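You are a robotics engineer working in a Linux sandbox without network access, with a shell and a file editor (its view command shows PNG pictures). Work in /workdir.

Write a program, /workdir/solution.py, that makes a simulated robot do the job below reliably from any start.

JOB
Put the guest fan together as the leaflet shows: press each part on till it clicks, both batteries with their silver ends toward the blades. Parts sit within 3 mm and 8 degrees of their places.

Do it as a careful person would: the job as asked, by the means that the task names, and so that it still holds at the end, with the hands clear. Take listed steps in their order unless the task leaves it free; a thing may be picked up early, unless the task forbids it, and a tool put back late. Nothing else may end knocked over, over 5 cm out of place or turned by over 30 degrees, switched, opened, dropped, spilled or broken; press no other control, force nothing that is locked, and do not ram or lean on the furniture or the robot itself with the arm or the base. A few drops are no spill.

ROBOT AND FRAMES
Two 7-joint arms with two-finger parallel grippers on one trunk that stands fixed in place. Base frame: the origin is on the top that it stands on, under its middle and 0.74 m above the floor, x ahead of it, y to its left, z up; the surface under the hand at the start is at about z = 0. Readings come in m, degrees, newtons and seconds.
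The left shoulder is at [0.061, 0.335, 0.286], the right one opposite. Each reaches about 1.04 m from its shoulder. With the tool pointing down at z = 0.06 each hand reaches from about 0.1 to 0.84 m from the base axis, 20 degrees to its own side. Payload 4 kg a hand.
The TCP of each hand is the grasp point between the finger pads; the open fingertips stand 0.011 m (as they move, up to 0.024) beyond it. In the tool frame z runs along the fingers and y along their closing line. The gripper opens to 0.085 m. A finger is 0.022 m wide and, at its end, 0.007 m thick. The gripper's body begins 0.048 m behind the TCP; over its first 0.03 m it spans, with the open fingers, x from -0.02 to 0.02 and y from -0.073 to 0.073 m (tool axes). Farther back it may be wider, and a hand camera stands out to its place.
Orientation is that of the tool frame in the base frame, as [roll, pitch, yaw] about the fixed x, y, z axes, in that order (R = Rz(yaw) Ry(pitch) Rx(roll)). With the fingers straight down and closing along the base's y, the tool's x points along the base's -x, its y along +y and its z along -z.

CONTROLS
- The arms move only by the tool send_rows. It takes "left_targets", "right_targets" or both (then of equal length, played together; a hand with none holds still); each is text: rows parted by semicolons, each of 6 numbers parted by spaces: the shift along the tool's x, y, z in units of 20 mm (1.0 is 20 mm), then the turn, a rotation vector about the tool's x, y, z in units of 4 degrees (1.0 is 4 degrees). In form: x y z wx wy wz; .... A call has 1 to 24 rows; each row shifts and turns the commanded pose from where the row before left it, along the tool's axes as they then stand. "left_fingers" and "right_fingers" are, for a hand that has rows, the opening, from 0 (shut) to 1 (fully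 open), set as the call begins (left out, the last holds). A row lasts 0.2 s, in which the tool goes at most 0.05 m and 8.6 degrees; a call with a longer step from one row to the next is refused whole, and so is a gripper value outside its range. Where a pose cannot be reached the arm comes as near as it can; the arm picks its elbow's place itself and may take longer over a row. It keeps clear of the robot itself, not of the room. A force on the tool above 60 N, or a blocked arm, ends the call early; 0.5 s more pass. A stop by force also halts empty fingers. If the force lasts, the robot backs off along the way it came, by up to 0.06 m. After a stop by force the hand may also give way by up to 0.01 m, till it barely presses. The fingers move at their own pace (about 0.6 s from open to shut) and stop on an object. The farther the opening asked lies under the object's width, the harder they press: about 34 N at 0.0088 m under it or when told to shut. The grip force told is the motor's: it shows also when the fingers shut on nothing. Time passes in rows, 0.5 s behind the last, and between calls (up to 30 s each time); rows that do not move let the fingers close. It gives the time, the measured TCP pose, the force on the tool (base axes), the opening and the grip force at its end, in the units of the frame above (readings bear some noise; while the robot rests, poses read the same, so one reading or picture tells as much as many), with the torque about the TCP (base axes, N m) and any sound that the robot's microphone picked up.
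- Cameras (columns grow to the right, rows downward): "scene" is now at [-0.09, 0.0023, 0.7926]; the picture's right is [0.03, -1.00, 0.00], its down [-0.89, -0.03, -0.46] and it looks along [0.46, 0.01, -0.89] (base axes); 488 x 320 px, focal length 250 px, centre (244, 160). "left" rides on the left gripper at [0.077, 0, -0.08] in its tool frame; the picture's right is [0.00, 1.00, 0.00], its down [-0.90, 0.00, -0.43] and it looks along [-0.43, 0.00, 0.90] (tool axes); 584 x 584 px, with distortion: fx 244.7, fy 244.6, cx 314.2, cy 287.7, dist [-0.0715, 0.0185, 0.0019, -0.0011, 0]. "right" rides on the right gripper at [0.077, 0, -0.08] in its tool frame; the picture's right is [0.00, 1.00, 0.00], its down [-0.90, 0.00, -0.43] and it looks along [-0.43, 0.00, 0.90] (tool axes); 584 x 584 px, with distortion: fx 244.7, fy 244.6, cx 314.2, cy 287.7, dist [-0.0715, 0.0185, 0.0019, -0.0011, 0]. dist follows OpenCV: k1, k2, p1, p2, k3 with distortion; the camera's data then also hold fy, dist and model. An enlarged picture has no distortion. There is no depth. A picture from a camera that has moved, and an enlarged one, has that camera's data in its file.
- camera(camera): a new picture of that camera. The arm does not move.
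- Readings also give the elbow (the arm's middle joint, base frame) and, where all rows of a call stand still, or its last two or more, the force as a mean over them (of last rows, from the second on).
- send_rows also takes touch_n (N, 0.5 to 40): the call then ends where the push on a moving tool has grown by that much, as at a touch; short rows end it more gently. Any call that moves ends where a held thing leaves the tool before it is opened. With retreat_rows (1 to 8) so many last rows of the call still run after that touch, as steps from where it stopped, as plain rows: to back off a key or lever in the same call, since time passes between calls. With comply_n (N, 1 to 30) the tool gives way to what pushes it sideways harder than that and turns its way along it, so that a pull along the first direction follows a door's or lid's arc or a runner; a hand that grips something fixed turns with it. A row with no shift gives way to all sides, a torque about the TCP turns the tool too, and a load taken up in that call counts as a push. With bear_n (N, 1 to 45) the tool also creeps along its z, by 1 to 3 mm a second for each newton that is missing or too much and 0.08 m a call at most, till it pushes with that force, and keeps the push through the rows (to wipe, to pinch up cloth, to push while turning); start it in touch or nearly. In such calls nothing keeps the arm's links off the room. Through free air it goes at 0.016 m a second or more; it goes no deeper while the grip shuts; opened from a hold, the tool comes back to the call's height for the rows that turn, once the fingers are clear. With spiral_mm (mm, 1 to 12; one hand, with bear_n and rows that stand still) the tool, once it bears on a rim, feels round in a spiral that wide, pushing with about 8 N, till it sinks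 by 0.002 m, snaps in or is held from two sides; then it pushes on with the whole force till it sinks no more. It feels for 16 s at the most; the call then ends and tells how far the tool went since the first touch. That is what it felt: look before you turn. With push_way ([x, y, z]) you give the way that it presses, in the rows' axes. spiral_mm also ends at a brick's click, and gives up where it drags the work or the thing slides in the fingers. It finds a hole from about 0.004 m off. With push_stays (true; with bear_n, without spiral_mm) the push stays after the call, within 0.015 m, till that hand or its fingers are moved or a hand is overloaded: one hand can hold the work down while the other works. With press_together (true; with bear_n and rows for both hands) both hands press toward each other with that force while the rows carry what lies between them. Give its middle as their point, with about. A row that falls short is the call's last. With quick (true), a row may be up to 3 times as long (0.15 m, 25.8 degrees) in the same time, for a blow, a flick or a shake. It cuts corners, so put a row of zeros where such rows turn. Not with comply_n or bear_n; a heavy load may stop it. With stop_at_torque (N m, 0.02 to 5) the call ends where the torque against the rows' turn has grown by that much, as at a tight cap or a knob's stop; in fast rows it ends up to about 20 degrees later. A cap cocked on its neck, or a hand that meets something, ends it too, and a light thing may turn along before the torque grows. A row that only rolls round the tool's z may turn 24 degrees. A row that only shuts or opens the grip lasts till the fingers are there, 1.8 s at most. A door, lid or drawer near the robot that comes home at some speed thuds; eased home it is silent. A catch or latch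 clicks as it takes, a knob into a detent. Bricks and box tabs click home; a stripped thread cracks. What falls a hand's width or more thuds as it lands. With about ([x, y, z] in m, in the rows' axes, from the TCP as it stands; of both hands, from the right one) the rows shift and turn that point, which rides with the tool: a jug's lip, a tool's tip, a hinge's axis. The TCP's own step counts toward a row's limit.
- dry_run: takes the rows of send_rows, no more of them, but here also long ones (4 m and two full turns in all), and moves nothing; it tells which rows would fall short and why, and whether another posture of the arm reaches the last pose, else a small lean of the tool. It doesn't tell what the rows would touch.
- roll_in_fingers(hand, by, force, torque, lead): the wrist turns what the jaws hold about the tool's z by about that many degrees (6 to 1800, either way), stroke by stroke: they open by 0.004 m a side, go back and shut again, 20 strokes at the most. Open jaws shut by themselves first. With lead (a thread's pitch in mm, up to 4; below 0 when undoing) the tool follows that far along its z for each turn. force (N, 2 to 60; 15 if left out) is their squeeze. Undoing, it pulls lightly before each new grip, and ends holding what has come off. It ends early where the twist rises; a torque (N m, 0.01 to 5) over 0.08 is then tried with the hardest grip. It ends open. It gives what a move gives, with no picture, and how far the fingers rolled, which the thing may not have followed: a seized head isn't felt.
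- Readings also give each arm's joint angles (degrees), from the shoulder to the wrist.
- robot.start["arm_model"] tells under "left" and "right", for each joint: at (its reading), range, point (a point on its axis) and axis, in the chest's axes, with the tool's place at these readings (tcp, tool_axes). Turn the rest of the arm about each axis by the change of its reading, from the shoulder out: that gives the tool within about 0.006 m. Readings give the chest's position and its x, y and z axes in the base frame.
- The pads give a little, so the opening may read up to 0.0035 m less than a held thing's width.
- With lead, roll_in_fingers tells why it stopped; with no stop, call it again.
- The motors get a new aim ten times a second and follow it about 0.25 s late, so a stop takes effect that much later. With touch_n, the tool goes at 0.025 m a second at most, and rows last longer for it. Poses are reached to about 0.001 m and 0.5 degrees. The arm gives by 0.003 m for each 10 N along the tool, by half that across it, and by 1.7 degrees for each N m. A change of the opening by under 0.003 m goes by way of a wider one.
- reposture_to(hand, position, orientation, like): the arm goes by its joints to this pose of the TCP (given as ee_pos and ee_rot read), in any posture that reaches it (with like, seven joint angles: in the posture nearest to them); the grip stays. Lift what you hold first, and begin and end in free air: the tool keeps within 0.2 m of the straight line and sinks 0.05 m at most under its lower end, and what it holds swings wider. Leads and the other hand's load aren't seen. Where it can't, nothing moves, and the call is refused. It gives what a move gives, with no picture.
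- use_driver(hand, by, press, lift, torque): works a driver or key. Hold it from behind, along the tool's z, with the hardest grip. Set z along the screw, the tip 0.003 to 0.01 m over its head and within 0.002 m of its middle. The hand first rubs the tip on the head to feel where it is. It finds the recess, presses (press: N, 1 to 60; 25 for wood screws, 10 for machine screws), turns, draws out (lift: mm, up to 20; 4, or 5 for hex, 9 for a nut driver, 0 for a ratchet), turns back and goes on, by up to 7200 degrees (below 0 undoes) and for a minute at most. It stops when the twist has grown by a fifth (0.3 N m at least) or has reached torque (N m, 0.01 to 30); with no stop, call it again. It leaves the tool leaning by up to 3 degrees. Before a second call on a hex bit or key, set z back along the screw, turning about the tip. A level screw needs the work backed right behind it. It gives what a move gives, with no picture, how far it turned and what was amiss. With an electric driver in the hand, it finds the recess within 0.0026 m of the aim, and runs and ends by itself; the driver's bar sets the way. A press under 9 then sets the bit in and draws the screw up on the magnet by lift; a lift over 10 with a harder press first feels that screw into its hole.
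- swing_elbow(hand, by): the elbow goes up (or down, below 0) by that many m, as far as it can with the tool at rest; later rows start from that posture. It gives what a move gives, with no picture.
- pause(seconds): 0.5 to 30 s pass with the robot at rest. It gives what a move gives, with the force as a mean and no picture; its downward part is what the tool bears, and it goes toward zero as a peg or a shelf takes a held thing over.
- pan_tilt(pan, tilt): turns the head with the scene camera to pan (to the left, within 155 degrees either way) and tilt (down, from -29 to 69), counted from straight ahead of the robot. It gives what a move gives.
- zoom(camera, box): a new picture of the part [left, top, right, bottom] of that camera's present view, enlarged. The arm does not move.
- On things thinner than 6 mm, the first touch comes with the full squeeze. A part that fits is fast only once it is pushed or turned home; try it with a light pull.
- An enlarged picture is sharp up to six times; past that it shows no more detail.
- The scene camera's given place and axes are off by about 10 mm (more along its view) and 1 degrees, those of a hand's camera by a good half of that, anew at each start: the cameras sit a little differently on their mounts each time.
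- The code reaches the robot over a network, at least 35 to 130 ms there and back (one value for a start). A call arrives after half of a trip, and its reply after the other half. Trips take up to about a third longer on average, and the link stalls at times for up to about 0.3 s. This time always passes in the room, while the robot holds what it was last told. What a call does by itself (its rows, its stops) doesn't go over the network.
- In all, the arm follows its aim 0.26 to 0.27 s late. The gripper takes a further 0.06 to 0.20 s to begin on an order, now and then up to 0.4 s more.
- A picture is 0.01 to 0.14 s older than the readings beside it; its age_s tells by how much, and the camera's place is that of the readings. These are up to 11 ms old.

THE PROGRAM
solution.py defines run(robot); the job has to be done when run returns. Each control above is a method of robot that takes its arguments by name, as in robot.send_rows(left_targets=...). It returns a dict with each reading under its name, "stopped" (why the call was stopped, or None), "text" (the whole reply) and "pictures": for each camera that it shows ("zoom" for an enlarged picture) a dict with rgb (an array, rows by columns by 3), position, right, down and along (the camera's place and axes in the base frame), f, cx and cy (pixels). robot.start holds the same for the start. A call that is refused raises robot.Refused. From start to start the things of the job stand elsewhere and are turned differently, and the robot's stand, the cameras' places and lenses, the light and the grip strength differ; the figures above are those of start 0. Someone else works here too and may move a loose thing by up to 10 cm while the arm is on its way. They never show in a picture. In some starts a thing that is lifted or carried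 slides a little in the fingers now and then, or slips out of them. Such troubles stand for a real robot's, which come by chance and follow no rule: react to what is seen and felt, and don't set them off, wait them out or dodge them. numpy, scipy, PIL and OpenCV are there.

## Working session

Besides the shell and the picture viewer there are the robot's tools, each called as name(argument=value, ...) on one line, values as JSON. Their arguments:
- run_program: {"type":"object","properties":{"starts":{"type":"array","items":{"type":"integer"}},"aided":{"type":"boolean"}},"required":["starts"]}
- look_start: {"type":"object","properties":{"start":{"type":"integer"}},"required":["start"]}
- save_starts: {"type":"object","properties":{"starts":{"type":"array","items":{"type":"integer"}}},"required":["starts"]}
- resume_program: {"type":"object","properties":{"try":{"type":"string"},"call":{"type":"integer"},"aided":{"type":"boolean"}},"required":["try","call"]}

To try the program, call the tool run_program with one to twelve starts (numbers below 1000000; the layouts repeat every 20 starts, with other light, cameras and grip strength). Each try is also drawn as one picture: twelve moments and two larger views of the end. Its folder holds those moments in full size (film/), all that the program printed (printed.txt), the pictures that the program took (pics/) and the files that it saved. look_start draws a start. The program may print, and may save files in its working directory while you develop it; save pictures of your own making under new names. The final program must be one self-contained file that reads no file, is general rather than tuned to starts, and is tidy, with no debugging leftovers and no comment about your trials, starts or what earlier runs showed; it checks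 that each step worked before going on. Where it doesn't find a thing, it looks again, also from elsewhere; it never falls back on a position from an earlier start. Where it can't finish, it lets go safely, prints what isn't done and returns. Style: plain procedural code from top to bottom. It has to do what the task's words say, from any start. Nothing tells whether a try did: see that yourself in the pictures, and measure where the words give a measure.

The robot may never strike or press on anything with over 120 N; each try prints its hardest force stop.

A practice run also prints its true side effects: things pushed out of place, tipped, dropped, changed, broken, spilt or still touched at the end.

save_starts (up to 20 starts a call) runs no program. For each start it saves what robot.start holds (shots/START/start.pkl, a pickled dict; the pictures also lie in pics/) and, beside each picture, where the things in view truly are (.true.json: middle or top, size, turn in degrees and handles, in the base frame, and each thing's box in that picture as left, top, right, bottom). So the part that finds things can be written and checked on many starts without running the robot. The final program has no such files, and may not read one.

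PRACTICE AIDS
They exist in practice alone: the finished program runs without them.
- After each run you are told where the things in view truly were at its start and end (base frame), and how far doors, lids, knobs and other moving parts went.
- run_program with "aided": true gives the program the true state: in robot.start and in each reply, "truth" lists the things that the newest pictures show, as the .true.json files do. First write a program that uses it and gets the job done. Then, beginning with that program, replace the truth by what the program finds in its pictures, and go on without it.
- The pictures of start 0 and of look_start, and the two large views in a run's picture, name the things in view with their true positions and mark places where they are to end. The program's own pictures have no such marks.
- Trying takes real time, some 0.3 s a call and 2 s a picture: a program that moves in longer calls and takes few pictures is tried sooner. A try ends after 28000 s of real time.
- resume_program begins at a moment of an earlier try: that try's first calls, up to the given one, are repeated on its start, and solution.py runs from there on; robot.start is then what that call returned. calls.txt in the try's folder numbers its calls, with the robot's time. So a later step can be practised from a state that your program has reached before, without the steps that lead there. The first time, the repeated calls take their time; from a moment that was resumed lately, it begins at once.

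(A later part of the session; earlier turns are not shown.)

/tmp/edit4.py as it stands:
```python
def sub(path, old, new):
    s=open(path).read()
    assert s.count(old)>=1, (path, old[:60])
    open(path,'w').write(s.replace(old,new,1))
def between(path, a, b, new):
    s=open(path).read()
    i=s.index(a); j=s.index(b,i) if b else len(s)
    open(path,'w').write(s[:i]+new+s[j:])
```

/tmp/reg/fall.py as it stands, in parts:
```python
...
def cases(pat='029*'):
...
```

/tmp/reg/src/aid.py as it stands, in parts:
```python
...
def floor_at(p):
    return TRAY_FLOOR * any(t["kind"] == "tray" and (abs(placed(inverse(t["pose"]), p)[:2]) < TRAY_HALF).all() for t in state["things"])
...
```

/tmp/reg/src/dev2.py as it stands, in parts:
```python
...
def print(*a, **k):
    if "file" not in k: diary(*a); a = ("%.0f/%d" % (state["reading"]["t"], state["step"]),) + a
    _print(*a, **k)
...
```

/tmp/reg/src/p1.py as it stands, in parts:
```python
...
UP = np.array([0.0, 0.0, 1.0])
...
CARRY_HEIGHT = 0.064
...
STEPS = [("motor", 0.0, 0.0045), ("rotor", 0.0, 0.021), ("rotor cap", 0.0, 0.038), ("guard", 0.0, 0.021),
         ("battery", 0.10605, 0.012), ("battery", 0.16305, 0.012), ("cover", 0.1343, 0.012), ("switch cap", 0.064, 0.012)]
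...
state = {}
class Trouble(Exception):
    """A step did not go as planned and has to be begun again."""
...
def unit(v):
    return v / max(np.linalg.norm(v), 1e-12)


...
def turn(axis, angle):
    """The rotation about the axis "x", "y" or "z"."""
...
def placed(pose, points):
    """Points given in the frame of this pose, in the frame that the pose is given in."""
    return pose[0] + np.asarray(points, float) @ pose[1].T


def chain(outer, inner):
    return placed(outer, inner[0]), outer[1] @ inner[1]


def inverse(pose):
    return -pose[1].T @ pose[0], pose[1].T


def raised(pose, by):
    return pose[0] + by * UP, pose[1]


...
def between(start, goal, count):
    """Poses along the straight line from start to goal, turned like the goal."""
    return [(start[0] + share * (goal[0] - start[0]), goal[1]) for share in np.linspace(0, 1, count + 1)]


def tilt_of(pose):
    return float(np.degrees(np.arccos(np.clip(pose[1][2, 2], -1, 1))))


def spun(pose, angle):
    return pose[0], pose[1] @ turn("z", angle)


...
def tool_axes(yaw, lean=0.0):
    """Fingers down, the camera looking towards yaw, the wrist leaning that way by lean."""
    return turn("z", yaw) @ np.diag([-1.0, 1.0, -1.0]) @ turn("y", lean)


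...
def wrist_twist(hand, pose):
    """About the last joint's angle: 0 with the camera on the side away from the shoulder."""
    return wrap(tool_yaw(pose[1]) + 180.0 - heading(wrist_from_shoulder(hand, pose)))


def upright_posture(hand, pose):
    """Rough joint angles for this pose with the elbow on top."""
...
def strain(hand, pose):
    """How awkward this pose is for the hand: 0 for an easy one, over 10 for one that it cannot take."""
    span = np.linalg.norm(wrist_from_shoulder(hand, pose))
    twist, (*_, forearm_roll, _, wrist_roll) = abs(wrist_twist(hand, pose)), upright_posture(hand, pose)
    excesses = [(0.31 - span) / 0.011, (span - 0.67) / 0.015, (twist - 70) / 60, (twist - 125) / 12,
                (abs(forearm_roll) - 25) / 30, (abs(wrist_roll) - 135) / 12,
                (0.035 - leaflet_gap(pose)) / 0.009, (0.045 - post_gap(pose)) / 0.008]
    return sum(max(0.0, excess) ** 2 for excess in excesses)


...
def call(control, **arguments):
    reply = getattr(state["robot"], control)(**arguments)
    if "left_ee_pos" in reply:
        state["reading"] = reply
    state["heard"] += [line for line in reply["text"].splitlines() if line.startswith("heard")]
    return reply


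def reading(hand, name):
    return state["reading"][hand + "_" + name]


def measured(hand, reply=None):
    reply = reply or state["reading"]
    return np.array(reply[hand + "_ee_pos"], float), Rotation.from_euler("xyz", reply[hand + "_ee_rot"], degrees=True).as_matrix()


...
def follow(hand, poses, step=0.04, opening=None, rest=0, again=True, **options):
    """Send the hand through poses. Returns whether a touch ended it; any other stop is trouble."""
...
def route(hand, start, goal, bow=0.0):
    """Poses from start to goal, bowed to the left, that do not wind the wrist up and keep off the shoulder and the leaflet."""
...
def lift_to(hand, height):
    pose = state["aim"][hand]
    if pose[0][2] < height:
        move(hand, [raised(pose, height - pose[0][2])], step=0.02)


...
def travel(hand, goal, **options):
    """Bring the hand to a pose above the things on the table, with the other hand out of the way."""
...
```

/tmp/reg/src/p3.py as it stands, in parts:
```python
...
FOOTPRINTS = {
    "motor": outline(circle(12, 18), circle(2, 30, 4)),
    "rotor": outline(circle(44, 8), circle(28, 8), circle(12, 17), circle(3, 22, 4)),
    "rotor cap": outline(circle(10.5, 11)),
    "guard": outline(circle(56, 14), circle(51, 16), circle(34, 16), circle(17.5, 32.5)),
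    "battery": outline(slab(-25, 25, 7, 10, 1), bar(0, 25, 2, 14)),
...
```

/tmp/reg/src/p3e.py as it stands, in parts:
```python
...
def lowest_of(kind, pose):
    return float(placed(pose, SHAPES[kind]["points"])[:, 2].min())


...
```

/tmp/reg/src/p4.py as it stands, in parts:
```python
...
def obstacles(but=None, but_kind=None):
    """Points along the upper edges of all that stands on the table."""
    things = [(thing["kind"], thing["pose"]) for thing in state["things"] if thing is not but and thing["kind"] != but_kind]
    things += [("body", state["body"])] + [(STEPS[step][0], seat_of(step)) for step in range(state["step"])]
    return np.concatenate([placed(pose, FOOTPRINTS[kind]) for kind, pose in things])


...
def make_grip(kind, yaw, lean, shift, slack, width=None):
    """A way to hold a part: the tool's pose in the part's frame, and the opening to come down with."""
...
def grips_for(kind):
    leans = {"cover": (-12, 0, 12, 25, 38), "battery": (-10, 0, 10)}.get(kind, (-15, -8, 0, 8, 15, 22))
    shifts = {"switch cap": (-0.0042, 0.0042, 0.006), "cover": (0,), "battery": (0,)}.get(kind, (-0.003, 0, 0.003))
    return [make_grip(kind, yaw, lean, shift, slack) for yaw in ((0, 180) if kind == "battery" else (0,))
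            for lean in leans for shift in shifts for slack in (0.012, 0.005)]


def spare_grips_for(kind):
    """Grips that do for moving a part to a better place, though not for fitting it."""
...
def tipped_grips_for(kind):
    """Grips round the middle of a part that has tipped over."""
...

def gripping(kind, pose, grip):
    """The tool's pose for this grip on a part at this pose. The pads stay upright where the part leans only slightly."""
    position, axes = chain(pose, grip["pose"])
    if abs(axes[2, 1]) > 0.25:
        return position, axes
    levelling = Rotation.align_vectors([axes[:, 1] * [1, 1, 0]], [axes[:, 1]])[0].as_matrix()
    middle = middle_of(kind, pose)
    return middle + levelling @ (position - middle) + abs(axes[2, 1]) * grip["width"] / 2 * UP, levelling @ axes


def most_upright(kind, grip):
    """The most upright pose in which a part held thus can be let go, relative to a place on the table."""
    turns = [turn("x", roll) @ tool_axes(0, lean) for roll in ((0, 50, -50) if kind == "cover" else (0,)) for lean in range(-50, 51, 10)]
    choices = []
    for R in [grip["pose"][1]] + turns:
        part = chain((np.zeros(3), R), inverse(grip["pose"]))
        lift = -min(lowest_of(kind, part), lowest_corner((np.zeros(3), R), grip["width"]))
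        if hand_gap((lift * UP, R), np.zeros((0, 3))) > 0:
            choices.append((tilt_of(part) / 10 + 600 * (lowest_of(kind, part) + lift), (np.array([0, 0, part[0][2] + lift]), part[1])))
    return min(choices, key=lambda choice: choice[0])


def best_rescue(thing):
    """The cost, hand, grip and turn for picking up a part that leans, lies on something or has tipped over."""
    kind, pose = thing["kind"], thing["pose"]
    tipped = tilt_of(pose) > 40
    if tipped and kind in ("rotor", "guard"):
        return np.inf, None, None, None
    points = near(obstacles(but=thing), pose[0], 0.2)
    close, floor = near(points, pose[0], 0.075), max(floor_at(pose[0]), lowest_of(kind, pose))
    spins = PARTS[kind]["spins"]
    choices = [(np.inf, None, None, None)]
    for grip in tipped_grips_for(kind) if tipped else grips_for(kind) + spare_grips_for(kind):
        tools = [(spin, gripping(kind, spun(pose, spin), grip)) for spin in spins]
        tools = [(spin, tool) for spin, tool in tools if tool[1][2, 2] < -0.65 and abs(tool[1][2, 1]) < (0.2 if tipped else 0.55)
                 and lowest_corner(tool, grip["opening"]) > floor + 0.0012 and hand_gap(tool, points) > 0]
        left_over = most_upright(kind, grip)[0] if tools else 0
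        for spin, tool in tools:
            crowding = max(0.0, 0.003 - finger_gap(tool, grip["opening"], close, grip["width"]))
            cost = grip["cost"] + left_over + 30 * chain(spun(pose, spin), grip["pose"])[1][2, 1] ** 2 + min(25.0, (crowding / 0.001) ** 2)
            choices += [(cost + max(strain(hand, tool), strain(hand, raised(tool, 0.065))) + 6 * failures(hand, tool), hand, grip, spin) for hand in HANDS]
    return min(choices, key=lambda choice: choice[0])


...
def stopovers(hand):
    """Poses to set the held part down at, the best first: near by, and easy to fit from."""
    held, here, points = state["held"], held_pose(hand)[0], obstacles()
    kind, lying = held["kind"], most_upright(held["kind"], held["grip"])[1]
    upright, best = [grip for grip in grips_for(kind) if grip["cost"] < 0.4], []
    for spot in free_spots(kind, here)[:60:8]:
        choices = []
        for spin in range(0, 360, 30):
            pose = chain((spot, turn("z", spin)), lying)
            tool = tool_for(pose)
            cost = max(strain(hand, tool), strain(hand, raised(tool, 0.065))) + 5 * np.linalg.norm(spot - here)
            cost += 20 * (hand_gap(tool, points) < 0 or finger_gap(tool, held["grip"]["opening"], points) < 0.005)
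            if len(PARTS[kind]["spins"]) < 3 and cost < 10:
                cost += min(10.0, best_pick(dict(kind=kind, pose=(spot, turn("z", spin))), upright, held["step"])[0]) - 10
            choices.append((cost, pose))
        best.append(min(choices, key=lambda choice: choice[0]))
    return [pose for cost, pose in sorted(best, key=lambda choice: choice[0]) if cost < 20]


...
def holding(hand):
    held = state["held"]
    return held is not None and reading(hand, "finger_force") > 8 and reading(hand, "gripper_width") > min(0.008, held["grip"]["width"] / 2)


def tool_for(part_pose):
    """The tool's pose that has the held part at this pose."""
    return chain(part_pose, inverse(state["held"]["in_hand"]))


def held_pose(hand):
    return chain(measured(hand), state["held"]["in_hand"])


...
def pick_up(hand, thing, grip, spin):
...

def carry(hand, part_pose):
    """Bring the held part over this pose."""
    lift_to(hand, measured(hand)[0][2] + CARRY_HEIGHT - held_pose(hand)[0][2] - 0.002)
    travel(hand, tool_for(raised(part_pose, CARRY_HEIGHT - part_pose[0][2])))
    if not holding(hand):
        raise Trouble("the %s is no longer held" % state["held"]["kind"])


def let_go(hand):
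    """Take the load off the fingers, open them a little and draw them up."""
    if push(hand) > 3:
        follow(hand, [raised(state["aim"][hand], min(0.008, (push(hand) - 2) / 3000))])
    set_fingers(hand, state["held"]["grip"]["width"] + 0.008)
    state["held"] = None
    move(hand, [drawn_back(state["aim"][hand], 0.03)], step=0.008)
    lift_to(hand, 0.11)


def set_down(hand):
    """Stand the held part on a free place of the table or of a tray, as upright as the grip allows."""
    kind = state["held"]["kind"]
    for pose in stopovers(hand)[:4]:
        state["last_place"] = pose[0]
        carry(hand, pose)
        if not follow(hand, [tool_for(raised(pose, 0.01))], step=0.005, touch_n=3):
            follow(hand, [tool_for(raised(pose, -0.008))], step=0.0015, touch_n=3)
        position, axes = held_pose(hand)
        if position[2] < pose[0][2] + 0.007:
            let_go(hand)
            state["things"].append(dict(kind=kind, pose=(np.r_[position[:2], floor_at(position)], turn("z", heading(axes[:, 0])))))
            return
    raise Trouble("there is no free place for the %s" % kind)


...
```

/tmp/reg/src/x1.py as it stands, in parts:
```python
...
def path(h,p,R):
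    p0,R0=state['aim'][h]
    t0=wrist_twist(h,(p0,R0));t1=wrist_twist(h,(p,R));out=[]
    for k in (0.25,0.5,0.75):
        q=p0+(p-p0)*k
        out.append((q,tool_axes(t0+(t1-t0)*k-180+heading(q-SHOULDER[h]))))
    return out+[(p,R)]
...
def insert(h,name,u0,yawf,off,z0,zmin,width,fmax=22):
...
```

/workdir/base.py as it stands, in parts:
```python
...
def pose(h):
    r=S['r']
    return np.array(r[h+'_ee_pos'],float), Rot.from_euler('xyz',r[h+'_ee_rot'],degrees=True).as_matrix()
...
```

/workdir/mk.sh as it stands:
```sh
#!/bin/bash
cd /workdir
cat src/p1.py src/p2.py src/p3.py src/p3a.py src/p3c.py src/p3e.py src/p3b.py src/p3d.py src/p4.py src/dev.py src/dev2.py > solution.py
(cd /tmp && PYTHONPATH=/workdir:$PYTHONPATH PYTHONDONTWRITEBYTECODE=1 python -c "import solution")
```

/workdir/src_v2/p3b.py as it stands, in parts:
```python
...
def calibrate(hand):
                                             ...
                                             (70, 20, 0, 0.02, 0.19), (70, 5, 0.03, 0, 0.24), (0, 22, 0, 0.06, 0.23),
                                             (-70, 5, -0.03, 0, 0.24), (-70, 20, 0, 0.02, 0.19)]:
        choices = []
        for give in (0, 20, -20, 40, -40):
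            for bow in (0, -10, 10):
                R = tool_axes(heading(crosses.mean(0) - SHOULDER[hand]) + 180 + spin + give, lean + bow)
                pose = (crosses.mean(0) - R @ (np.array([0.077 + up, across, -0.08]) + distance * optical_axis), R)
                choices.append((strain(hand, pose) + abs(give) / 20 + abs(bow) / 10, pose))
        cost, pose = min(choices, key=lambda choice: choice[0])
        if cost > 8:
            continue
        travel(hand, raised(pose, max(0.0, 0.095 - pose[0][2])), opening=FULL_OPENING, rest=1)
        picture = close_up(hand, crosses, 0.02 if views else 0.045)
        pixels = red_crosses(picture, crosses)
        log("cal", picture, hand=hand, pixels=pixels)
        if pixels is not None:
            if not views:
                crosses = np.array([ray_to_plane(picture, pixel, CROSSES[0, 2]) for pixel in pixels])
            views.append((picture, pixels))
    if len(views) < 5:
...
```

```bash
cd /workdir && python - <<'E'
exec(open('/tmp/edit4.py').read())
sub('src/p1.py','''    twist, (*_, forearm_roll, _, wrist_roll) = abs(wrist_twist(hand, pose)), upright_posture(hand, pose)''',
'''    twist, (*_, forearm_roll, wrist_bend, wrist_roll) = abs(wrist_twist(hand, pose)), upright_posture(hand, pose)''')
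sub('src/p1.py','''(abs(forearm_roll) - 25) / 30, (abs(wrist_roll) - 135) / 12,''','''(abs(forearm_roll) - 25) / 30, (wrist_bend - 105) / 3, (abs(wrist_roll) - 135) / 12,''')
sub('src/p4.py','''def gripping(kind, pose, grip):''','''def overturning_grips():
    """Leaning grips near one end of a cover that lies on its back, for tipping it over its other end."""
    on_back = (0.0175 * UP, turn("x", 180))
    grips = [(make_grip("cover", 0, lean, 0, slack), np.sign(lean), slack) for lean in (48, 38, -36) for slack in (0.012, 0.005)]
    return [dict(grip, pose=chain(on_back, (grip["pose"][0] + [0.04 * end, 0, 0], grip["pose"][1])), end=end, cost=(0.014 - slack) / 0.006)
            for grip, end, slack in grips]


def gripping(kind, pose, grip):''')
sub('src/p4.py','''    turns = [turn("x", roll) @ tool_axes(0, lean) for roll in ((0, 50''','''    if "end" in grip:
        far_end, R = np.array([-0.062 * grip["end"], 0, 0]), turn("y", -76 * grip["end"])
        return -10 * grip["pose"][1][2, 2] + 10 * (1 + grip["pose"][1][2, 2]), (far_end - R @ far_end, R)
    turns = [turn("x", roll) @ tool_axes(0, lean) for roll in ((0, 50''')
sub('src/p4.py','''return -10 * grip["pose"][1][2, 2] + 10 * (1 + grip["pose"][1][2, 2]), (''','''return 10 * grip["pose"][1][2, 2], (''')
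sub('src/p4.py','''    for grip in tipped_grips_for(kind) if tipped else grips_for(kind) + spare_grips_for(kind):
''','''    grips = tipped_grips_for(kind) if tipped else grips_for(kind) + spare_grips_for(kind)
    for grip in overturning_grips() if kind == "cover" and tilt_of(pose) > 135 else grips:
''')
between('src/p4.py','def carry(hand, part_pose):','def let_go','''def carry(hand, part_pose):
    """Bring the held part over this pose."""
    kind = state["held"]["kind"]
    goal = tool_for(raised(part_pose, CARRY_HEIGHT - lowest_of(kind, part_pose)))
    lift_to(hand, max(goal[0][2], measured(hand)[0][2] + CARRY_HEIGHT - lowest_of(kind, held_pose(hand))) - 0.002)
    travel(hand, goal)
    if not holding(hand):
        raise Trouble("the %s is no longer held" % kind)


''')
sub('src/p4.py','''def set_down(hand):''','''def lay_flat(hand):
    """Lower the cover, which stands on its far end, so that it swivels between the pads till it almost lies flat."""
    tool, part, pads = state["aim"][hand], held_pose(hand), np.array([0, 0, 0.016])
    far_end = placed(part, [-0.062 * state["held"]["grip"]["end"], 0, 0])
    tipping = np.radians(tilt_of(part) - 8) * unit(np.cross(part[1][:, 2], UP))
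    righting = np.arccos(-tool[1][2, 2]) * unit(np.cross(UP, tool[1][:, 2]))
    poses = []
    for share in np.linspace(0, 1, 11)[1:]:
        R = Rotation.from_rotvec(share * righting).as_matrix() @ tool[1]
        poses.append((far_end + Rotation.from_rotvec(share * tipping).apply(placed(tool, pads) - far_end) - R @ pads, R))
    follow(hand, poses, step=0.01, touch_n=20)


def set_down(hand):''')
sub('src/p4.py','''        if position[2] < pose[0][2] + 0.007:
            let_go(hand)
''','''        if position[2] < pose[0][2] + 0.007:
            if "end" in state["held"]["grip"]:
                lay_flat(hand)
            let_go(hand)
''')
E
cat > src/x14.py <<'E'

STEPS[:] = [STEPS[6]]
_fit_part = fit_part
def fit_part(step, careful):
    state["n"] = state.get("n", 0) + 1
    if state["n"] > 6: print("GIVING UP"); state["step"] = 1; return
    if not state.get("flipped"):
        O = (0.0175 * UP, turn("x", 180))
        thing = [t for t in state["things"] if t["kind"] == "cover"][0]
        true = thing["pose"]; thing["pose"] = chain(true, O)
        cost, hand, grip, spin = best_rescue(thing); thing["pose"] = true
        print("pre-flip", round(cost, 1), hand, grip and grip["name"], spin)
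        if cost > 45: state["step"] = 1; return
        pick_up(hand, thing, dict(grip, pose=chain(O, grip["pose"])), spin)
        state["flipped"] = True
        state["held"].update(grip=grip, in_hand=chain(state["held"]["in_hand"], O))
        set_down(hand)
        return
    _fit_part(step, careful)
_lay_flat = lay_flat
def lay_flat(hand):
    call("camera", camera="scene"); print("lay", hand, measured(hand)[0].round(3), measured(hand)[1][:, 2].round(2), reading(hand, "wrist_force"), reading(hand, "joint angles"))
    _lay_flat(hand)
    call("camera", camera="scene"); print("laid", measured(hand)[0].round(3), measured(hand)[1][:, 2].round(2), reading(hand, "wrist_force"), reading(hand, "gripper_width"), state["reading"]["stopped"])
E
./mk.sh; cat /tmp/tf.txt; cat > /tmp/v4.py <<'E'
import sys; sys.path.insert(0,'/workdir')
from fall import *
import pickle
rng=np.random.default_rng(0)
out=[]
for run in ('041_start164','041_start165','041_start168','041_start161'):
    C=[c for c in cases(run) if c['kind']=='cover']
    if not C: continue
    r=C[0]['views'][0]
    state.update(things=[t for t in r['things'] if t['kind']!='cover'],body=r['body'],step=6,held=None,failed=[],parked=dict(left=True,right=True),leaflet=(np.array([0.6,0,0.]),np.eye(3)))
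    pts=obstacles()
    for i in range(14):
        while 1:
            p=np.array([rng.uniform(0.2,0.48),rng.uniform(-0.33,0.33),0]);p[2]=floor_at(p)
            flat=(p,turn('z',rng.uniform(0,360)))
            F=placed(flat,FOOTPRINTS['cover'])
            if np.linalg.norm(F[:,None,:2]-pts[:,:2],axis=2).min()>0.008 and np.linalg.norm(p-r['body'][0])>0.06: break
        thing=dict(kind='cover',pose=chain(flat,(0.0175*UP,turn('x',180))))
        cost,hand,grip,spin=best_rescue(thing)
        if hand is None: print('none',p);continue
        tool=gripping('cover',spun(thing['pose'],spin),grip)
        state['held']=dict(kind='cover',step=6,hand=hand,grip=grip,spin=spin,in_hand=inverse(grip['pose']))
        state['reading']={hand+'_ee_pos':tool[0],hand+'_ee_rot':Rotation.from_matrix(tool[1]).as_euler('xyz',degrees=True)}
        S=stopovers(hand)
        s=''
        if S:
            g=tool_for(S[0]);R=route(hand,raised(tool,0.15),raised(g,0.064))
            s='%.1f route %.1f q%s'%(strain(hand,g),max(strain(hand,q) for q in R),np.round(upright_posture(hand,g)))
        print(p.round(2),round(cost,1),hand,grip['name'][2],len(S),s)
        state['held']=None
E
OMP_NUM_THREADS=1 python /tmp/v4.py
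```

```text
[ 0.44 -0.31  0.  ] 8.6 right -36 8 4.5 route 3.3 q[ 23.  60.   0.  89. -47.  88. 156.]
[ 0.28 -0.05  0.  ] 8.4 right -36 8 5.0 route 3.8 q[ 21.  60.   0.  90. -46.  88. 157.]
[0.34 0.26 0.  ] 8.4 left -36 8 3.8 route 2.7 q[ 32.  60.   0.  88. -56.  85. 152.]
[0.3  0.05 0.  ] 8.4 left -36 8 4.2 route 3.0 q[ 30.  60.   0.  91. -54.  84. 154.]
[0.23 0.09 0.  ] 8.4 left -36 8 4.2 route 3.4 q[ 44.  66.   0.  73. -41.  99. 152.]
[0.32 0.3  0.  ] 8.4 left -36 8 3.7 route 2.7 q[ 29.  61.   0.  87. -53.  86. 152.]
[0.32 0.08 0.  ] 10.8 right -36 8 4.1 route 2.9 q[ 27.  60.   0.  89. -52.  86. 154.]
[0.34 0.02 0.  ] 8.4 right -36 8 4.5 route 3.3 q[ 23.  60.   0.  89. -47.  88. 156.]
[0.42 0.28 0.  ] 9.2 left -36 8 3.6 route 3.2 q[ 26.  62.   0.  85. -51.  89. 152.]
[ 0.3  -0.05  0.  ] 8.4 left -36 8 3.3 route 2.4 q[ 31.  62.   0.  84. -54.  87. 151.]
[0.28 0.06 0.  ] 13.9 left 38 8 0.0 route 1.6 q[ 32.  62.   0.  81. -29.  99. -19.]
[0.37 0.23 0.  ] 8.4 left -36 8 3.7 route 2.8 q[ 29.  61.   0.  87. -53.  86. 152.]
[0.31 0.27 0.  ] 8.4 left -36 8 3.7 route 2.7 q[ 29.  61.   0.  87. -53.  86. 152.]
[ 0.2  -0.09  0.  ] 8.4 right -36 8 5.7 route 4.3 q[ 18.  59.   0.  92. -44.  88. 159.]
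[0.34 0.31 0.  ] 8.5 left -36 8 2.4 route 1.9 q[  68.   67.    0.   68.   47.   98. -146.]
[0.45 0.01 0.  ] 8.4 right 48 8 0.2 route 0.8 q[ 21.  62.   0.  66. -40.  94. -38.]
[0.39 0.14 0.  ] 8.6 left -36 8 2.1 route 1.7 q[  66.   68.    0.   66.   49.   98. -144.]
[0.31 0.27 0.  ] 8.4 left -36 8 2.4 route 1.9 q[  68.   67.    0.   68.   47.   98. -146.]
[ 0.36 -0.2   0.  ] 8.4 right -36 8 1.9 route 1.7 q[  67.   70.    0.   61.   49.  100. -142.]
[ 0.35 -0.27  0.  ] 8.4 right -36 8 1.9 route 1.7 q[  67.   70.    0.   61.   49.  100. -142.]
[0.47 0.06 0.  ] 8.5 right 48 8 0.4 route 0.6 q[65. 68.  0. 53. 43. 97. 46.]
[0.36 0.07 0.  ] 8.4 left -36 8 2.2 route 1.8 q[  64.   67.    0.   69.   51.   95. -145.]
[ 0.44 -0.02  0.  ] 9.2 right -36 8 2.1 route 1.9 q[  66.   68.    0.   66.   49.   98. -144.]
[ 0.38 -0.    0.  ] 8.4 left -36 8 2.4 route 1.9 q[  68.   67.    0.   68.   47.   98. -146.]
[0.33 0.   0.  ] 8.4 right -36 8 1.7 route 1.6 q[  65.   71.    0.   58.   50.  100. -140.]
[ 0.43 -0.01  0.  ] 13.2 right -36 8 1.7 route 1.7 q[ 31.  70.   0.  60. -54.  96. 138.]
[0.25 0.31 0.  ] 8.4 left -36 8 2.2 route 1.8 q[  64.   67.    0.   69.   51.   95. -145.]
[0.48 0.19 0.  ] 17.4 right 38 8 0.2 route 1.5 q[77. 65.  0. 72. 39. 99. 28.]
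[0.32 0.25 0.  ] 8.4 left -36 8 2.9 route 2.4 q[ 33.  62.   0.  82. -56.  87. 149.]
[ 0.3  -0.05  0.  ] 8.4 right -36 8 4.4 route 3.2 q[  98.   61.    0.   88.   47.   89. -155.]
[ 0.23 -0.06  0.  ] 8.4 right -36 8 5.9 route 23.3 q[  98.   58.    0.   97.   47.   85. -160.]
[ 0.22 -0.02  0.  ] 8.4 left -36 8 3.8 route 2.7 q[ 32.  60.   0.  88. -56.  85. 152.]
[0.35 0.21 0.  ] 8.4 left -36 8 3.7 route 2.6 q[ 29.  61.   0.  87. -53.  86. 152.]
[0.34 0.26 0.  ] 8.4 left -36 8 2.9 route 2.4 q[ 33.  62.   0.  82. -56.  87. 149.]
[ 0.39 -0.09  0.  ] 8.5 right -36 8 4.2 route 3.6 q[ 43.  67.   0.  69. -40. 102. 151.]
[ 0.36 -0.32  0.  ] 8.4 right -36 8 5.8 route 89.5 q[  96.   58.    0.   97.   49.   84. -160.]
[ 0.22 -0.17  0.  ] 8.4 right -36 8 7.6 route 5.7 q[ 18.  57.   0. 101. -44.  84. 164.]
[0.31 0.32 0.  ] 8.4 left -36 8 5.7 route 28.9 q[  93.   58.    0.   97.   51.   83. -159.]
[0.24 0.06 0.  ] 8.4 left -36 8 2.9 route 2.1 q[ 30.  63.   0.  80. -54.  89. 149.]
[ 0.24 -0.12  0.  ] 8.4 right -36 8 6.3 route 4.9 q[  73.   59.    0.   94.   43.   88. -160.]
[ 0.27 -0.28  0.  ] 8.4 right -36 8 7.9 route 6.5 q[ 41.  59.   0.  93. -38.  90. 162.]
[ 0.23 -0.03  0.  ] 8.4 left -36 8 3.2 route 2.4 q[ 28.  62.   0.  82. -52.  89. 151.]
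```

```bash
cd /workdir && python - <<'E'
exec(open('/tmp/edit4.py').read())
sub('src/p4.py','''    grips = [(make_grip("cover", 0, lean, 0, slack), np.sign(lean), slack) for lean in (48, 38, -36) for slack in (0.012, 0.005)]
    return [dict(grip, pose=chain(on_back, (grip["pose"][0] + [0.04 * end, 0, 0], grip["pose"][1])), end=end, cost=(0.014 - slack) / 0.006)
            for grip, end, slack in grips]
''','''    grips = [(make_grip("cover", 0, lean, 0, slack), np.sign(lean), cost + (0.014 - slack) / 0.006)
             for lean, cost in ((48, 0), (40, 1), (32, 3), (-36, 7)) for slack in (0.012, 0.005)]
    return [dict(grip, pose=chain(on_back, (grip["pose"][0] + [0.04 * end, 0, 0], grip["pose"][1])), end=end, cost=cost)
            for grip, end, cost in grips]
''')
sub('src/p4.py','return 10 * grip["pose"][1][2, 2], (','return 0.0, (')
sub('src/p4.py','''        best.append(min(choices, key=lambda choice: choice[0]))
''','''        cost, pose = min(choices, key=lambda choice: choice[0])
        way = route(hand, raised(state["aim"][hand], 0.03), raised(tool_for(pose), CARRY_HEIGHT))
        best.append((cost + min(10.0, max(strain(hand, tool) for tool in way) / 3), pose))
''')
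E
sed -i "s/        S=stopovers(hand)/        state['aim']={hand:raised(tool,0.06)};S=stopovers(hand)/; s/,s)$/,s.split(' q')[0],end=' | ')/" /tmp/v4.py; OMP_NUM_THREADS=1 python /tmp/v4.py; cat /tmp/tf.txt
```

```text
[ 0.44 -0.31  0.  ] 3.5 left 40 8 0.2 route 0.2 | [ 0.28 -0.05  0.  ] 4.2 left 48 8 0.1 route 1.4 | [0.34 0.26 0.  ] 6.8 right 32 8 0.2 route 0.9 | [0.3  0.05 0.  ] 6.7 right 32 8 0.1 route 0.1 | [0.23 0.09 0.  ] 3.3 right 40 8 0.2 route 0.6 | [0.32 0.3  0.  ] 7.3 left -36 8 3.7 route 2.7 | [0.32 0.08 0.  ] 5.0 right 32 8 0.1 route 0.1 | [0.34 0.02 0.  ] 7.3 right -36 8 4.5 route 3.3 | [0.42 0.28 0.  ] 4.1 right 40 8 0.1 route 0.3 | [ 0.3  -0.05  0.  ] 7.3 left -36 8 3.3 route 2.4 | [0.28 0.06 0.  ] 7.4 left 40 8 0.0 route 1.9 | [0.37 0.23 0.  ] 7.3 left -36 8 3.7 route 2.8 | [0.31 0.27 0.  ] 7.3 left -36 8 3.7 route 2.7 | [ 0.2  -0.09  0.  ] 3.7 left 40 8 0.3 route 0.5 | [0.34 0.31 0.  ] 4.4 right 32 8 0.6 route 0.7 | [0.45 0.01 0.  ] 1.7 right 48 8 0.2 route 0.8 | [0.39 0.14 0.  ] 5.3 left 40 8 0.0 route 0.7 | [0.31 0.27 0.  ] 7.3 left -36 8 2.4 route 1.9 | [ 0.36 -0.2   0.  ] 7.3 right -36 8 1.9 route 1.7 | [ 0.35 -0.27  0.  ] 7.3 right -36 8 1.9 route 1.7 | [0.47 0.06 0.  ] 1.8 right 48 8 0.4 route 0.6 | [0.36 0.07 0.  ] 3.5 right 40 8 0.2 route 0.5 | [ 0.44 -0.02  0.  ] 3.1 right 40 8 0.5 route 0.6 | [ 0.38 -0.    0.  ] 3.2 left 48 8 0.2 route 1.0 | [0.33 0.   0.  ] 7.3 right -36 8 1.7 route 1.6 | [ 0.43 -0.01  0.  ] 8.4 right 32 8 0.5 route 0.7 | [0.25 0.31 0.  ] 4.9 right 32 8 0.4 route 0.4 | [0.48 0.19 0.  ] 10.9 right 40 8 0.2 route 0.3 | [0.32 0.25 0.  ] 5.6 right 32 8 0.2 route 0.3 | [ 0.3  -0.05  0.  ] 3.8 left 40 8 0.1 route 0.8 | [ 0.23 -0.06  0.  ] 5.2 left 48 8 0.1 route 1.9 | [ 0.22 -0.02  0.  ] 6.2 right 40 8 0.0 route 0.8 | [0.35 0.21 0.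  ] 7.2 right 32 8 0.0 route 0.0 | [0.34 0.26 0.  ] 5.2 right 32 8 0.2 route 0.3 | [ 0.39 -0.09  0.  ] 4.4 right 40 8 0.0 route 0.8 | [ 0.36 -0.32  0.  ] 3.8 left 40 8 0.4 route 1.0 | [ 0.22 -0.17  0.  ] 1.9 left 48 8 0.3 route 0.8 | [0.31 0.32 0.  ] 7.3 left -36 8 6.8 route 5.5 | [0.24 0.06 0.  ] 7.3 left -36 8 2.9 route 2.1 | [ 0.24 -0.12  0.  ] 7.3 right -36 8 6.3 route 4.9 | [ 0.27 -0.28  0.  ] 7.3 right -36 8 7.9 route 6.5 | [ 0.23 -0.03  0.  ] 7.3 left -36 8 3.2 route 2.4 | 
```

```bash
cd /workdir && ./mk.sh && cat src/x14.py >> solution.py
```

```text
(no output)
```

run_program(starts=[124,164,165,161], aided=true)

```text
start 124: the program ran to its end; ended at 258 s after 172 calls; force stops 0; side effects: none; picture: runs/042_start124/film.png
truly, at the start (base frame, m): fan body middle [0.44, -0.006, 0.013], turned -102.0 degrees; fan motor middle [0.261, 0.164, 0.02], turned -45.0 degrees; five-blade rotor middle [0.295, 0.308, 0.016], turned -84.0 degrees; rotor cap middle [0.184, -0.016, 0.006], turned -57.0 degrees; fan guard middle [0.451, 0.232, 0.021], turned -103.0 degrees; blue battery middle [0.196, -0.076, 0.007], turned -95.0 degrees; blue battery middle [0.351, -0.374, 0.012], turned 33.0 degrees; battery cover middle [0.323, -0.268, 0.014], turned 178.0 degrees; switch cap middle [0.334, -0.22, 0.011], turned -51.0 degrees; fan head tray middle [0.366, 0.278, 0.006], turned -84.0 degrees; fan handle tray middle [0.347, -0.328, 0.006], turned -87.0 degrees; guest fan leaflet middle [0.653, -0.045, 0.133], turned -89.0 degrees
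truly, at the end (base frame, m): fan body middle [0.441, -0.005, 0.013], turned -102.0 degrees; fan motor middle [0.261, 0.164, 0.02], turned -45.0 degrees; five-blade rotor middle [0.295, 0.308, 0.016], turned -84.0 degrees; rotor cap middle [0.184, -0.016, 0.006], turned -57.0 degrees; fan guard middle [0.451, 0.232, 0.021], turned -103.0 degrees; blue battery middle [0.196, -0.076, 0.007], turned -95.0 degrees; blue battery middle [0.351, -0.374, 0.012], turned 33.0 degrees; battery cover middle [0.428, -0.066, 0.021], turned -103.0 degrees; switch cap middle [0.334, -0.22, 0.011], turned -51.0 degrees
89/0 pre-flip 7.3 right ('cover', 0, -36, 0, 0.029) 0
120/0 lay right [ 0.259 -0.006  0.108] [-0.8   0.47 -0.38] [-0.3, -0.5, -0.5] [-1.6, 65.8, -38.2, 97.9, -22.1, 66.2, 136.4]
125/0 laid [ 0.317 -0.04   0.032] [ 0.    0.01 -1.  ] [0.2, 0.7, 1.7] 0.0289 None
182/0 lay right [ 0.257 -0.021  0.112] [-0.89  0.01 -0.46] [-0.6, 0.5, 0.9] [40.8, 60.5, 14.4, 81.2, -36.8, 101.8, -12.4]
187/0 laid [ 0.322 -0.021  0.033] [-0.  0. -1.] [-0.2, -0.2, 2.8] 0.0288 None
258/1 The fan is put together.

start 164: the program ran to its end; ended at 267 s after 176 calls; force stops 0; side effects: none; picture: runs/042_start164/film.png
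truly, at the start (base frame, m): fan body middle [0.44, -0.006, 0.013], turned -102.0 degrees; fan motor middle [0.261, 0.164, 0.02], turned -45.0 degrees; five-blade rotor middle [0.295, 0.308, 0.016], turned -84.0 degrees; rotor cap middle [0.184, -0.016, 0.006], turned -57.0 degrees; fan guard middle [0.451, 0.232, 0.021], turned -103.0 degrees; blue battery middle [0.196, -0.076, 0.007], turned -95.0 degrees; blue battery middle [0.351, -0.374, 0.012], turned 33.0 degrees; battery cover middle [0.323, -0.268, 0.014], turned 178.0 degrees; switch cap middle [0.334, -0.22, 0.011], turned -51.0 degrees; guest fan leaflet middle [0.653, -0.045, 0.133], turned -89.0 degrees; fan head tray middle [0.366, 0.278, 0.006], turned -84.0 degrees; fan handle tray middle [0.347, -0.328, 0.006], turned -87.0 degrees
truly, at the end (base frame, m): fan body middle [0.439, -0.007, 0.013], turned -102.0 degrees; fan motor middle [0.261, 0.164, 0.02], turned -45.0 degrees; five-blade rotor middle [0.295, 0.308, 0.016], turned -84.0 degrees; rotor cap middle [0.184, -0.016, 0.006], turned -57.0 degrees; fan guard middle [0.451, 0.232, 0.021], turned -103.0 degrees; blue battery middle [0.196, -0.076, 0.007], turned -95.0 degrees; blue battery middle [0.351, -0.374, 0.012], turned 33.0 degrees; battery cover middle [0.426, -0.067, 0.021], turned -102.0 degrees; switch cap middle [0.334, -0.22, 0.011], turned -51.0 degrees
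90/0 pre-flip 7.3 right ('cover', 0, -36, 0, 0.029) 180
124/0 lay right [ 0.311 -0.119  0.109] [ 0.46 -0.8  -0.37] [0.0, 0.7, 0.6] [89.2, 58.1, 19.2, 101.3, 29.7, 76.8, -152.8]
129/0 laid [ 0.276 -0.062  0.03 ] [-0.  0. -1.] [0.5, 0.1, 0.1] 0.0288 None
188/0 lay right [ 0.3   -0.048  0.108] [-0.81  0.46 -0.37] [-0.4, -0.2, 0.2] [5.0, 61.5, -17.8, 92.0, -31.3, 81.5, 150.1]
193/0 laid [ 0.356 -0.081  0.035] [-0.01  0.   -1.  ] [-0.6, -0.1, 2.3] 0.0288 None
267/1 The fan is put together.

start 165: the program ran to its end; ended at 298 s after 213 calls; force stops 0; side effects: none; picture: runs/042_start165/film.png
truly, at the start (base frame, m): fan body middle [0.196, 0.05, 0.013], turned -90.0 degrees; fan motor middle [0.2, 0.393, 0.02], turned 119.0 degrees; five-blade rotor middle [0.38, 0.182, 0.011], turned -151.0 degrees; rotor cap middle [0.147, 0.352, 0.006], turned -138.0 degrees; fan guard middle [0.303, 0.395, 0.021], turned -163.0 degrees; blue battery middle [0.416, 0.018, 0.007], turned 47.0 degrees; blue battery middle [0.348, -0.138, 0.012], turned 50.0 degrees; battery cover middle [0.419, -0.215, 0.014], turned 76.0 degrees; switch cap middle [0.294, -0.3, 0.011], turned -71.0 degrees; guest fan leaflet middle [0.597, 0.06, 0.133], turned -93.0 degrees; fan head tray middle [0.321, 0.345, 0.006], turned -90.0 degrees; fan handle tray middle [0.312, -0.226, 0.006], turned -91.0 degrees
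truly, at the end (base frame, m): fan body middle [0.196, 0.051, 0.013], turned -89.0 degrees; fan motor middle [0.2, 0.393, 0.02], turned 119.0 degrees; five-blade rotor middle [0.38, 0.182, 0.011], turned -151.0 degrees; rotor cap middle [0.147, 0.352, 0.006], turned -138.0 degrees; fan guard middle [0.303, 0.395, 0.021], turned -163.0 degrees; blue battery middle [0.416, 0.018, 0.007], turned 47.0 degrees; blue battery middle [0.348, -0.138, 0.012], turned 50.0 degrees; battery cover middle [0.197, -0.011, 0.021], turned -90.0 degrees; switch cap middle [0.294, -0.3, 0.011], turned -71.0 degrees
92/0 pre-flip 10.2 right ('cover', 0, -36, 0, 0.029) 0
107/0 Trying again: stopped in row 5 (right hand): the held thing left the tool; the commanded pose is now the measured one
133/0 pre-flip 10.2 right ('cover', 0, -36, 0, 0.029) 0
166/0 lay right [ 0.37  -0.     0.109] [ 0.47 -0.8  -0.37] [-0.5, -0.3, 1.2] [83.3, 67.4, 18.7, 71.1, 31.2, 92.6, -141.2]
171/0 laid [0.337 0.058 0.032] [ 0.   -0.01 -1.  ] [0.1, 0.0, 3.4] 0.0289 None
225/0 lay right [0.352 0.04  0.113] [ 0.41 -0.72 -0.56] [-0.3, -0.5, 0.7] [71.8, 62.0, -5.5, 67.3, 39.9, 97.4, 31.2]
230/0 laid [0.319 0.098 0.036] [ 0.01 -0.01 -1.  ] [0.5, 0.3, 3.3] 0.0288 None
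298/1 The fan is put together.

start 161: the program ran to its end; ended at 441 s after 277 calls; force stops 0; side effects: none; picture: runs/042_start161/film.png
truly, at the start (base frame, m): fan body middle [0.326, 0.059, 0.013], turned -2.0 degrees; fan motor middle [0.209, -0.11, 0.015], turned -151.0 degrees; five-blade rotor middle [0.284, 0.239, 0.016], turned 116.0 degrees; rotor cap middle [0.254, -0.045, 0.006], turned 21.0 degrees; fan guard middle [0.396, 0.313, 0.021], turned -75.0 degrees; blue battery middle [0.314, -0.156, 0.007], turned -122.0 degrees; blue battery middle [0.341, -0.332, 0.012], turned -8.0 degrees; battery cover middle [0.427, -0.345, 0.014], turned 109.0 degrees; switch cap middle [0.198, -0.211, 0.006], turned 142.0 degrees; guest fan leaflet middle [0.645, -0.131, 0.133], turned -87.0 degrees; fan head tray middle [0.336, 0.286, 0.006], turned -75.0 degrees; fan handle tray middle [0.371, -0.325, 0.006], turned -90.0 degrees
truly, at the end (base frame, m): fan body middle [0.251, 0.078, 0.013], turned 0.0 degrees; fan motor middle [0.207, -0.113, 0.015], turned -176.0 degrees; five-blade rotor middle [0.284, 0.239, 0.016], turned 116.0 degrees; rotor cap middle [0.265, -0.029, 0.006], turned 27.0 degrees; fan guard middle [0.396, 0.313, 0.021], turned -75.0 degrees; blue battery middle [0.314, -0.156, 0.007], turned -122.0 degrees; blue battery middle [0.341, -0.332, 0.012], turned -8.0 degrees; battery cover middle [0.313, 0.078, 0.021], turned 0.0 degrees; switch cap middle [0.198, -0.211, 0.006], turned 142.0 degrees
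48/0 Trying again: the left hand does not see the marks on the fan
125/0 pre-flip 3.4 left ('cover', 0, 32, 0, 0.029) 0
170/0 lay left [ 0.197 -0.06   0.108] [-0.95  0.01 -0.3 ] [-0.3, 0.6, 0.6] [27.0, 72.5, -30.9, 73.1, -20.5, 91.9, -42.5]
172/0 laid [ 0.216 -0.062  0.114] [-0.86  0.   -0.52] [-0.1, -0.2, 0.8] 0.0288 stopped in row 6 (left hand): the force on the tool changed by as much as was asked; the commanded pose now lies on the row's line, as far along as the tool got
272/0 Trying again: the cover is not where it was
342/0 Trying again: the cover is no longer held
441/1 The fan is put together.
```

```bash
cd /workdir && sed -n '/pre-flip/,$p' runs/042_start161/diary.txt | cut -c1-200 | grep -v found | head -50; ls runs/042_start161/pics | tail -80 | grep scene | head; cat /tmp/tf.txt
```

```text
125 0 pre-flip 3.4 left ('cover', 0, 32, 0, 0.029) 0
147 0 fit cover [0.88] [ 427.  -345.     5.1] yaw108.7 tilt0.0 T[ 0.  -0.  -0.1] yaw0 tilt0
150 0 fit cover [0.78 0.78] [ 426.8 -345.     4.8] yaw108.7 tilt0.0 T[0.2 0.  0.2] yaw0 tilt0
155 0 held cover 0.89 [ 0.5  0.  -0.6  0.4] T[ 1.  -0.1 -0.1] yaw0 tilt0 w28.8
170 0 lay left [ 0.197 -0.06   0.108] [-0.95  0.01 -0.3 ] [-0.3, 0.6, 0.6] [27.0, 72.5, -30.9, 73.1, -20.5, 91.9, -42.5]
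172 0 laid [ 0.216 -0.062  0.114] [-0.86  0.   -0.52] [-0.1, -0.2, 0.8] 0.0288 stopped in row 6 (left hand): the force on the tool changed by as much as was asked; the commanded pose now lies on the r
178 0 swing left [0.381  0.1691 0.5   ] 0.25
189 0 fit fallen cover [0.36] [ 221.  -114.9   17.1] yaw158.4 tilt91.0 
224 0 fit fallen cover [0.19] [ 354.6 -344.9   21.3] yaw172.4 tilt89.9 
251 0 fit fallen cover [0.23] [ 368.7 -323.8   23.1] yaw172.7 tilt84.8 
272 0 fit cover [0.07] [203.6 -79.1  -0. ] yaw6.0 tilt0.0 T[ 52.4 -25.9   0. ] yaw-28 tilt41
272 0 Trying again: the cover is not where it was
293 0 fit body [0.78] [178.5  77.8   0. ] yaw-0.1 tilt0.0 T[-0.   0.2 -0. ] yaw0 tilt0
293 0 survey [179.  78.   0.] [('tray', [367, -321, 0]), ('tray', [336, 289, 0]), ('cover', [258, -110, 0])]
302 0 fit fallen cover [0.52] [261.  -93.5  18.2] yaw158.5 tilt91.5 
302 0 plan cover 4.4 left ('tipped', array([ 0.26,  0.97, -0.  ]), 0, -0.004) 0 stopover
336 0 fit cover [0.41] [261.  -93.   18.2] yaw158.5 tilt91.5 T[ -5.  -12.  -18.2] yaw180 tilt41
342 0 Trying again: the cover is no longer held
370 0 fit body [0.75] [178.7  78.1  -0. ] yaw-0.1 tilt0.0 T[-0.2 -0.1  0. ] yaw0 tilt0
370 0 survey [179.  78.  -0.] [('tray', [367, -325, 0]), ('tray', [336, 290, 0]), ('cover', [270, -76, 0])]
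380 0 fit fallen cover [0.78] [269.8 -75.5   0.4] yaw142.5 tilt1.1 
394 0 fit cover [0.81] [269.5 -75.7   0.1] yaw142.5 tilt0.0 T[ 0.5 -0.3 -0.1] yaw-180 tilt0
396 0 fit cover [0.73 0.68] [269.8 -76.1   0.1] yaw142.5 tilt0.0 T[ 0.2  0.1 -0.1] yaw-180 tilt0
402 0 held cover 0.63 [ 0.5  0.4 -0.1  0.8] T[-0.   0.1 -0.2] yaw-180 tilt0 w28.9
407 0 fit body [0.76] [178.4  77.6  -0. ] yaw-0.0 tilt0.0 T[0.1 0.4 0. ] yaw0 tilt0
407 0 held cover 0.70 [-0.6  0.3 -0.3 -0. ] T[ 0.2 -0.1  1.3] yaw179 tilt1 w28.9
407 0 skim 33 [  71. -107.   65.]
413 0 held cover 0.75 [-0.7  0.3 -0.5 -0.3] T[1.  0.4 0.5] yaw-180 tilt0 w28.9
428 0 pressed True right 0.6:-0,-0,4* 0.6:-0,-3,5* 0.6:-1,-2,6*
441 1 The fan is put together.
247_scene.json
247_scene.png
7 battery a0.72 d0.8 z-0.7 t1/45; 8 battery a0.74 d0.5 z-0.6 t0/88; 11 battery a0.73 d0.6 z-0.3 t1/117; 12 battery a0.65 d1.1 z-0.4 t1/18; 15 battery a0.69 d0.4 z-0.7 t2/126; 16 battery a0.66 d1.0 z0.1 t0/18; 23 battery a0.69 d1.4 z-0.9 t2/45; 27 battery a0.70 d0.1 z-1.0 t1/171; 30 battery a0.73 d1.2 z-0.0 t25/108; 32 battery a0.69 d0.6 z0.3 t2/117; 33 battery a0.76 d42.5 z-19.9 t1/145; 69 battery a0.65 d0.2 z-0.9 t1/18; 95 battery a0.67 d1.3 z-0.5 t0/18; 111 battery a0.66 d0.2 z-0.3 t0/18; 112 battery a0.70 d0.5 z-0.6 t1/18; 118 battery a0.66 d1.1 z-0.8 t1/72; 123 battery a0.74 d0.3 z-0.4 t1/36; 130 battery a0.74 d0.4 z0.3 t0/72; 132 battery a0.79 d0.5 z0.0 t1/18; 136 battery a0.75 d0.9 z-0.2 t1/144; 114 rotor a0.72 d4.1 z-0.1 t13/13; 1 rotor c a0.48 d23.1 z5.8 t151/136; of 138
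```

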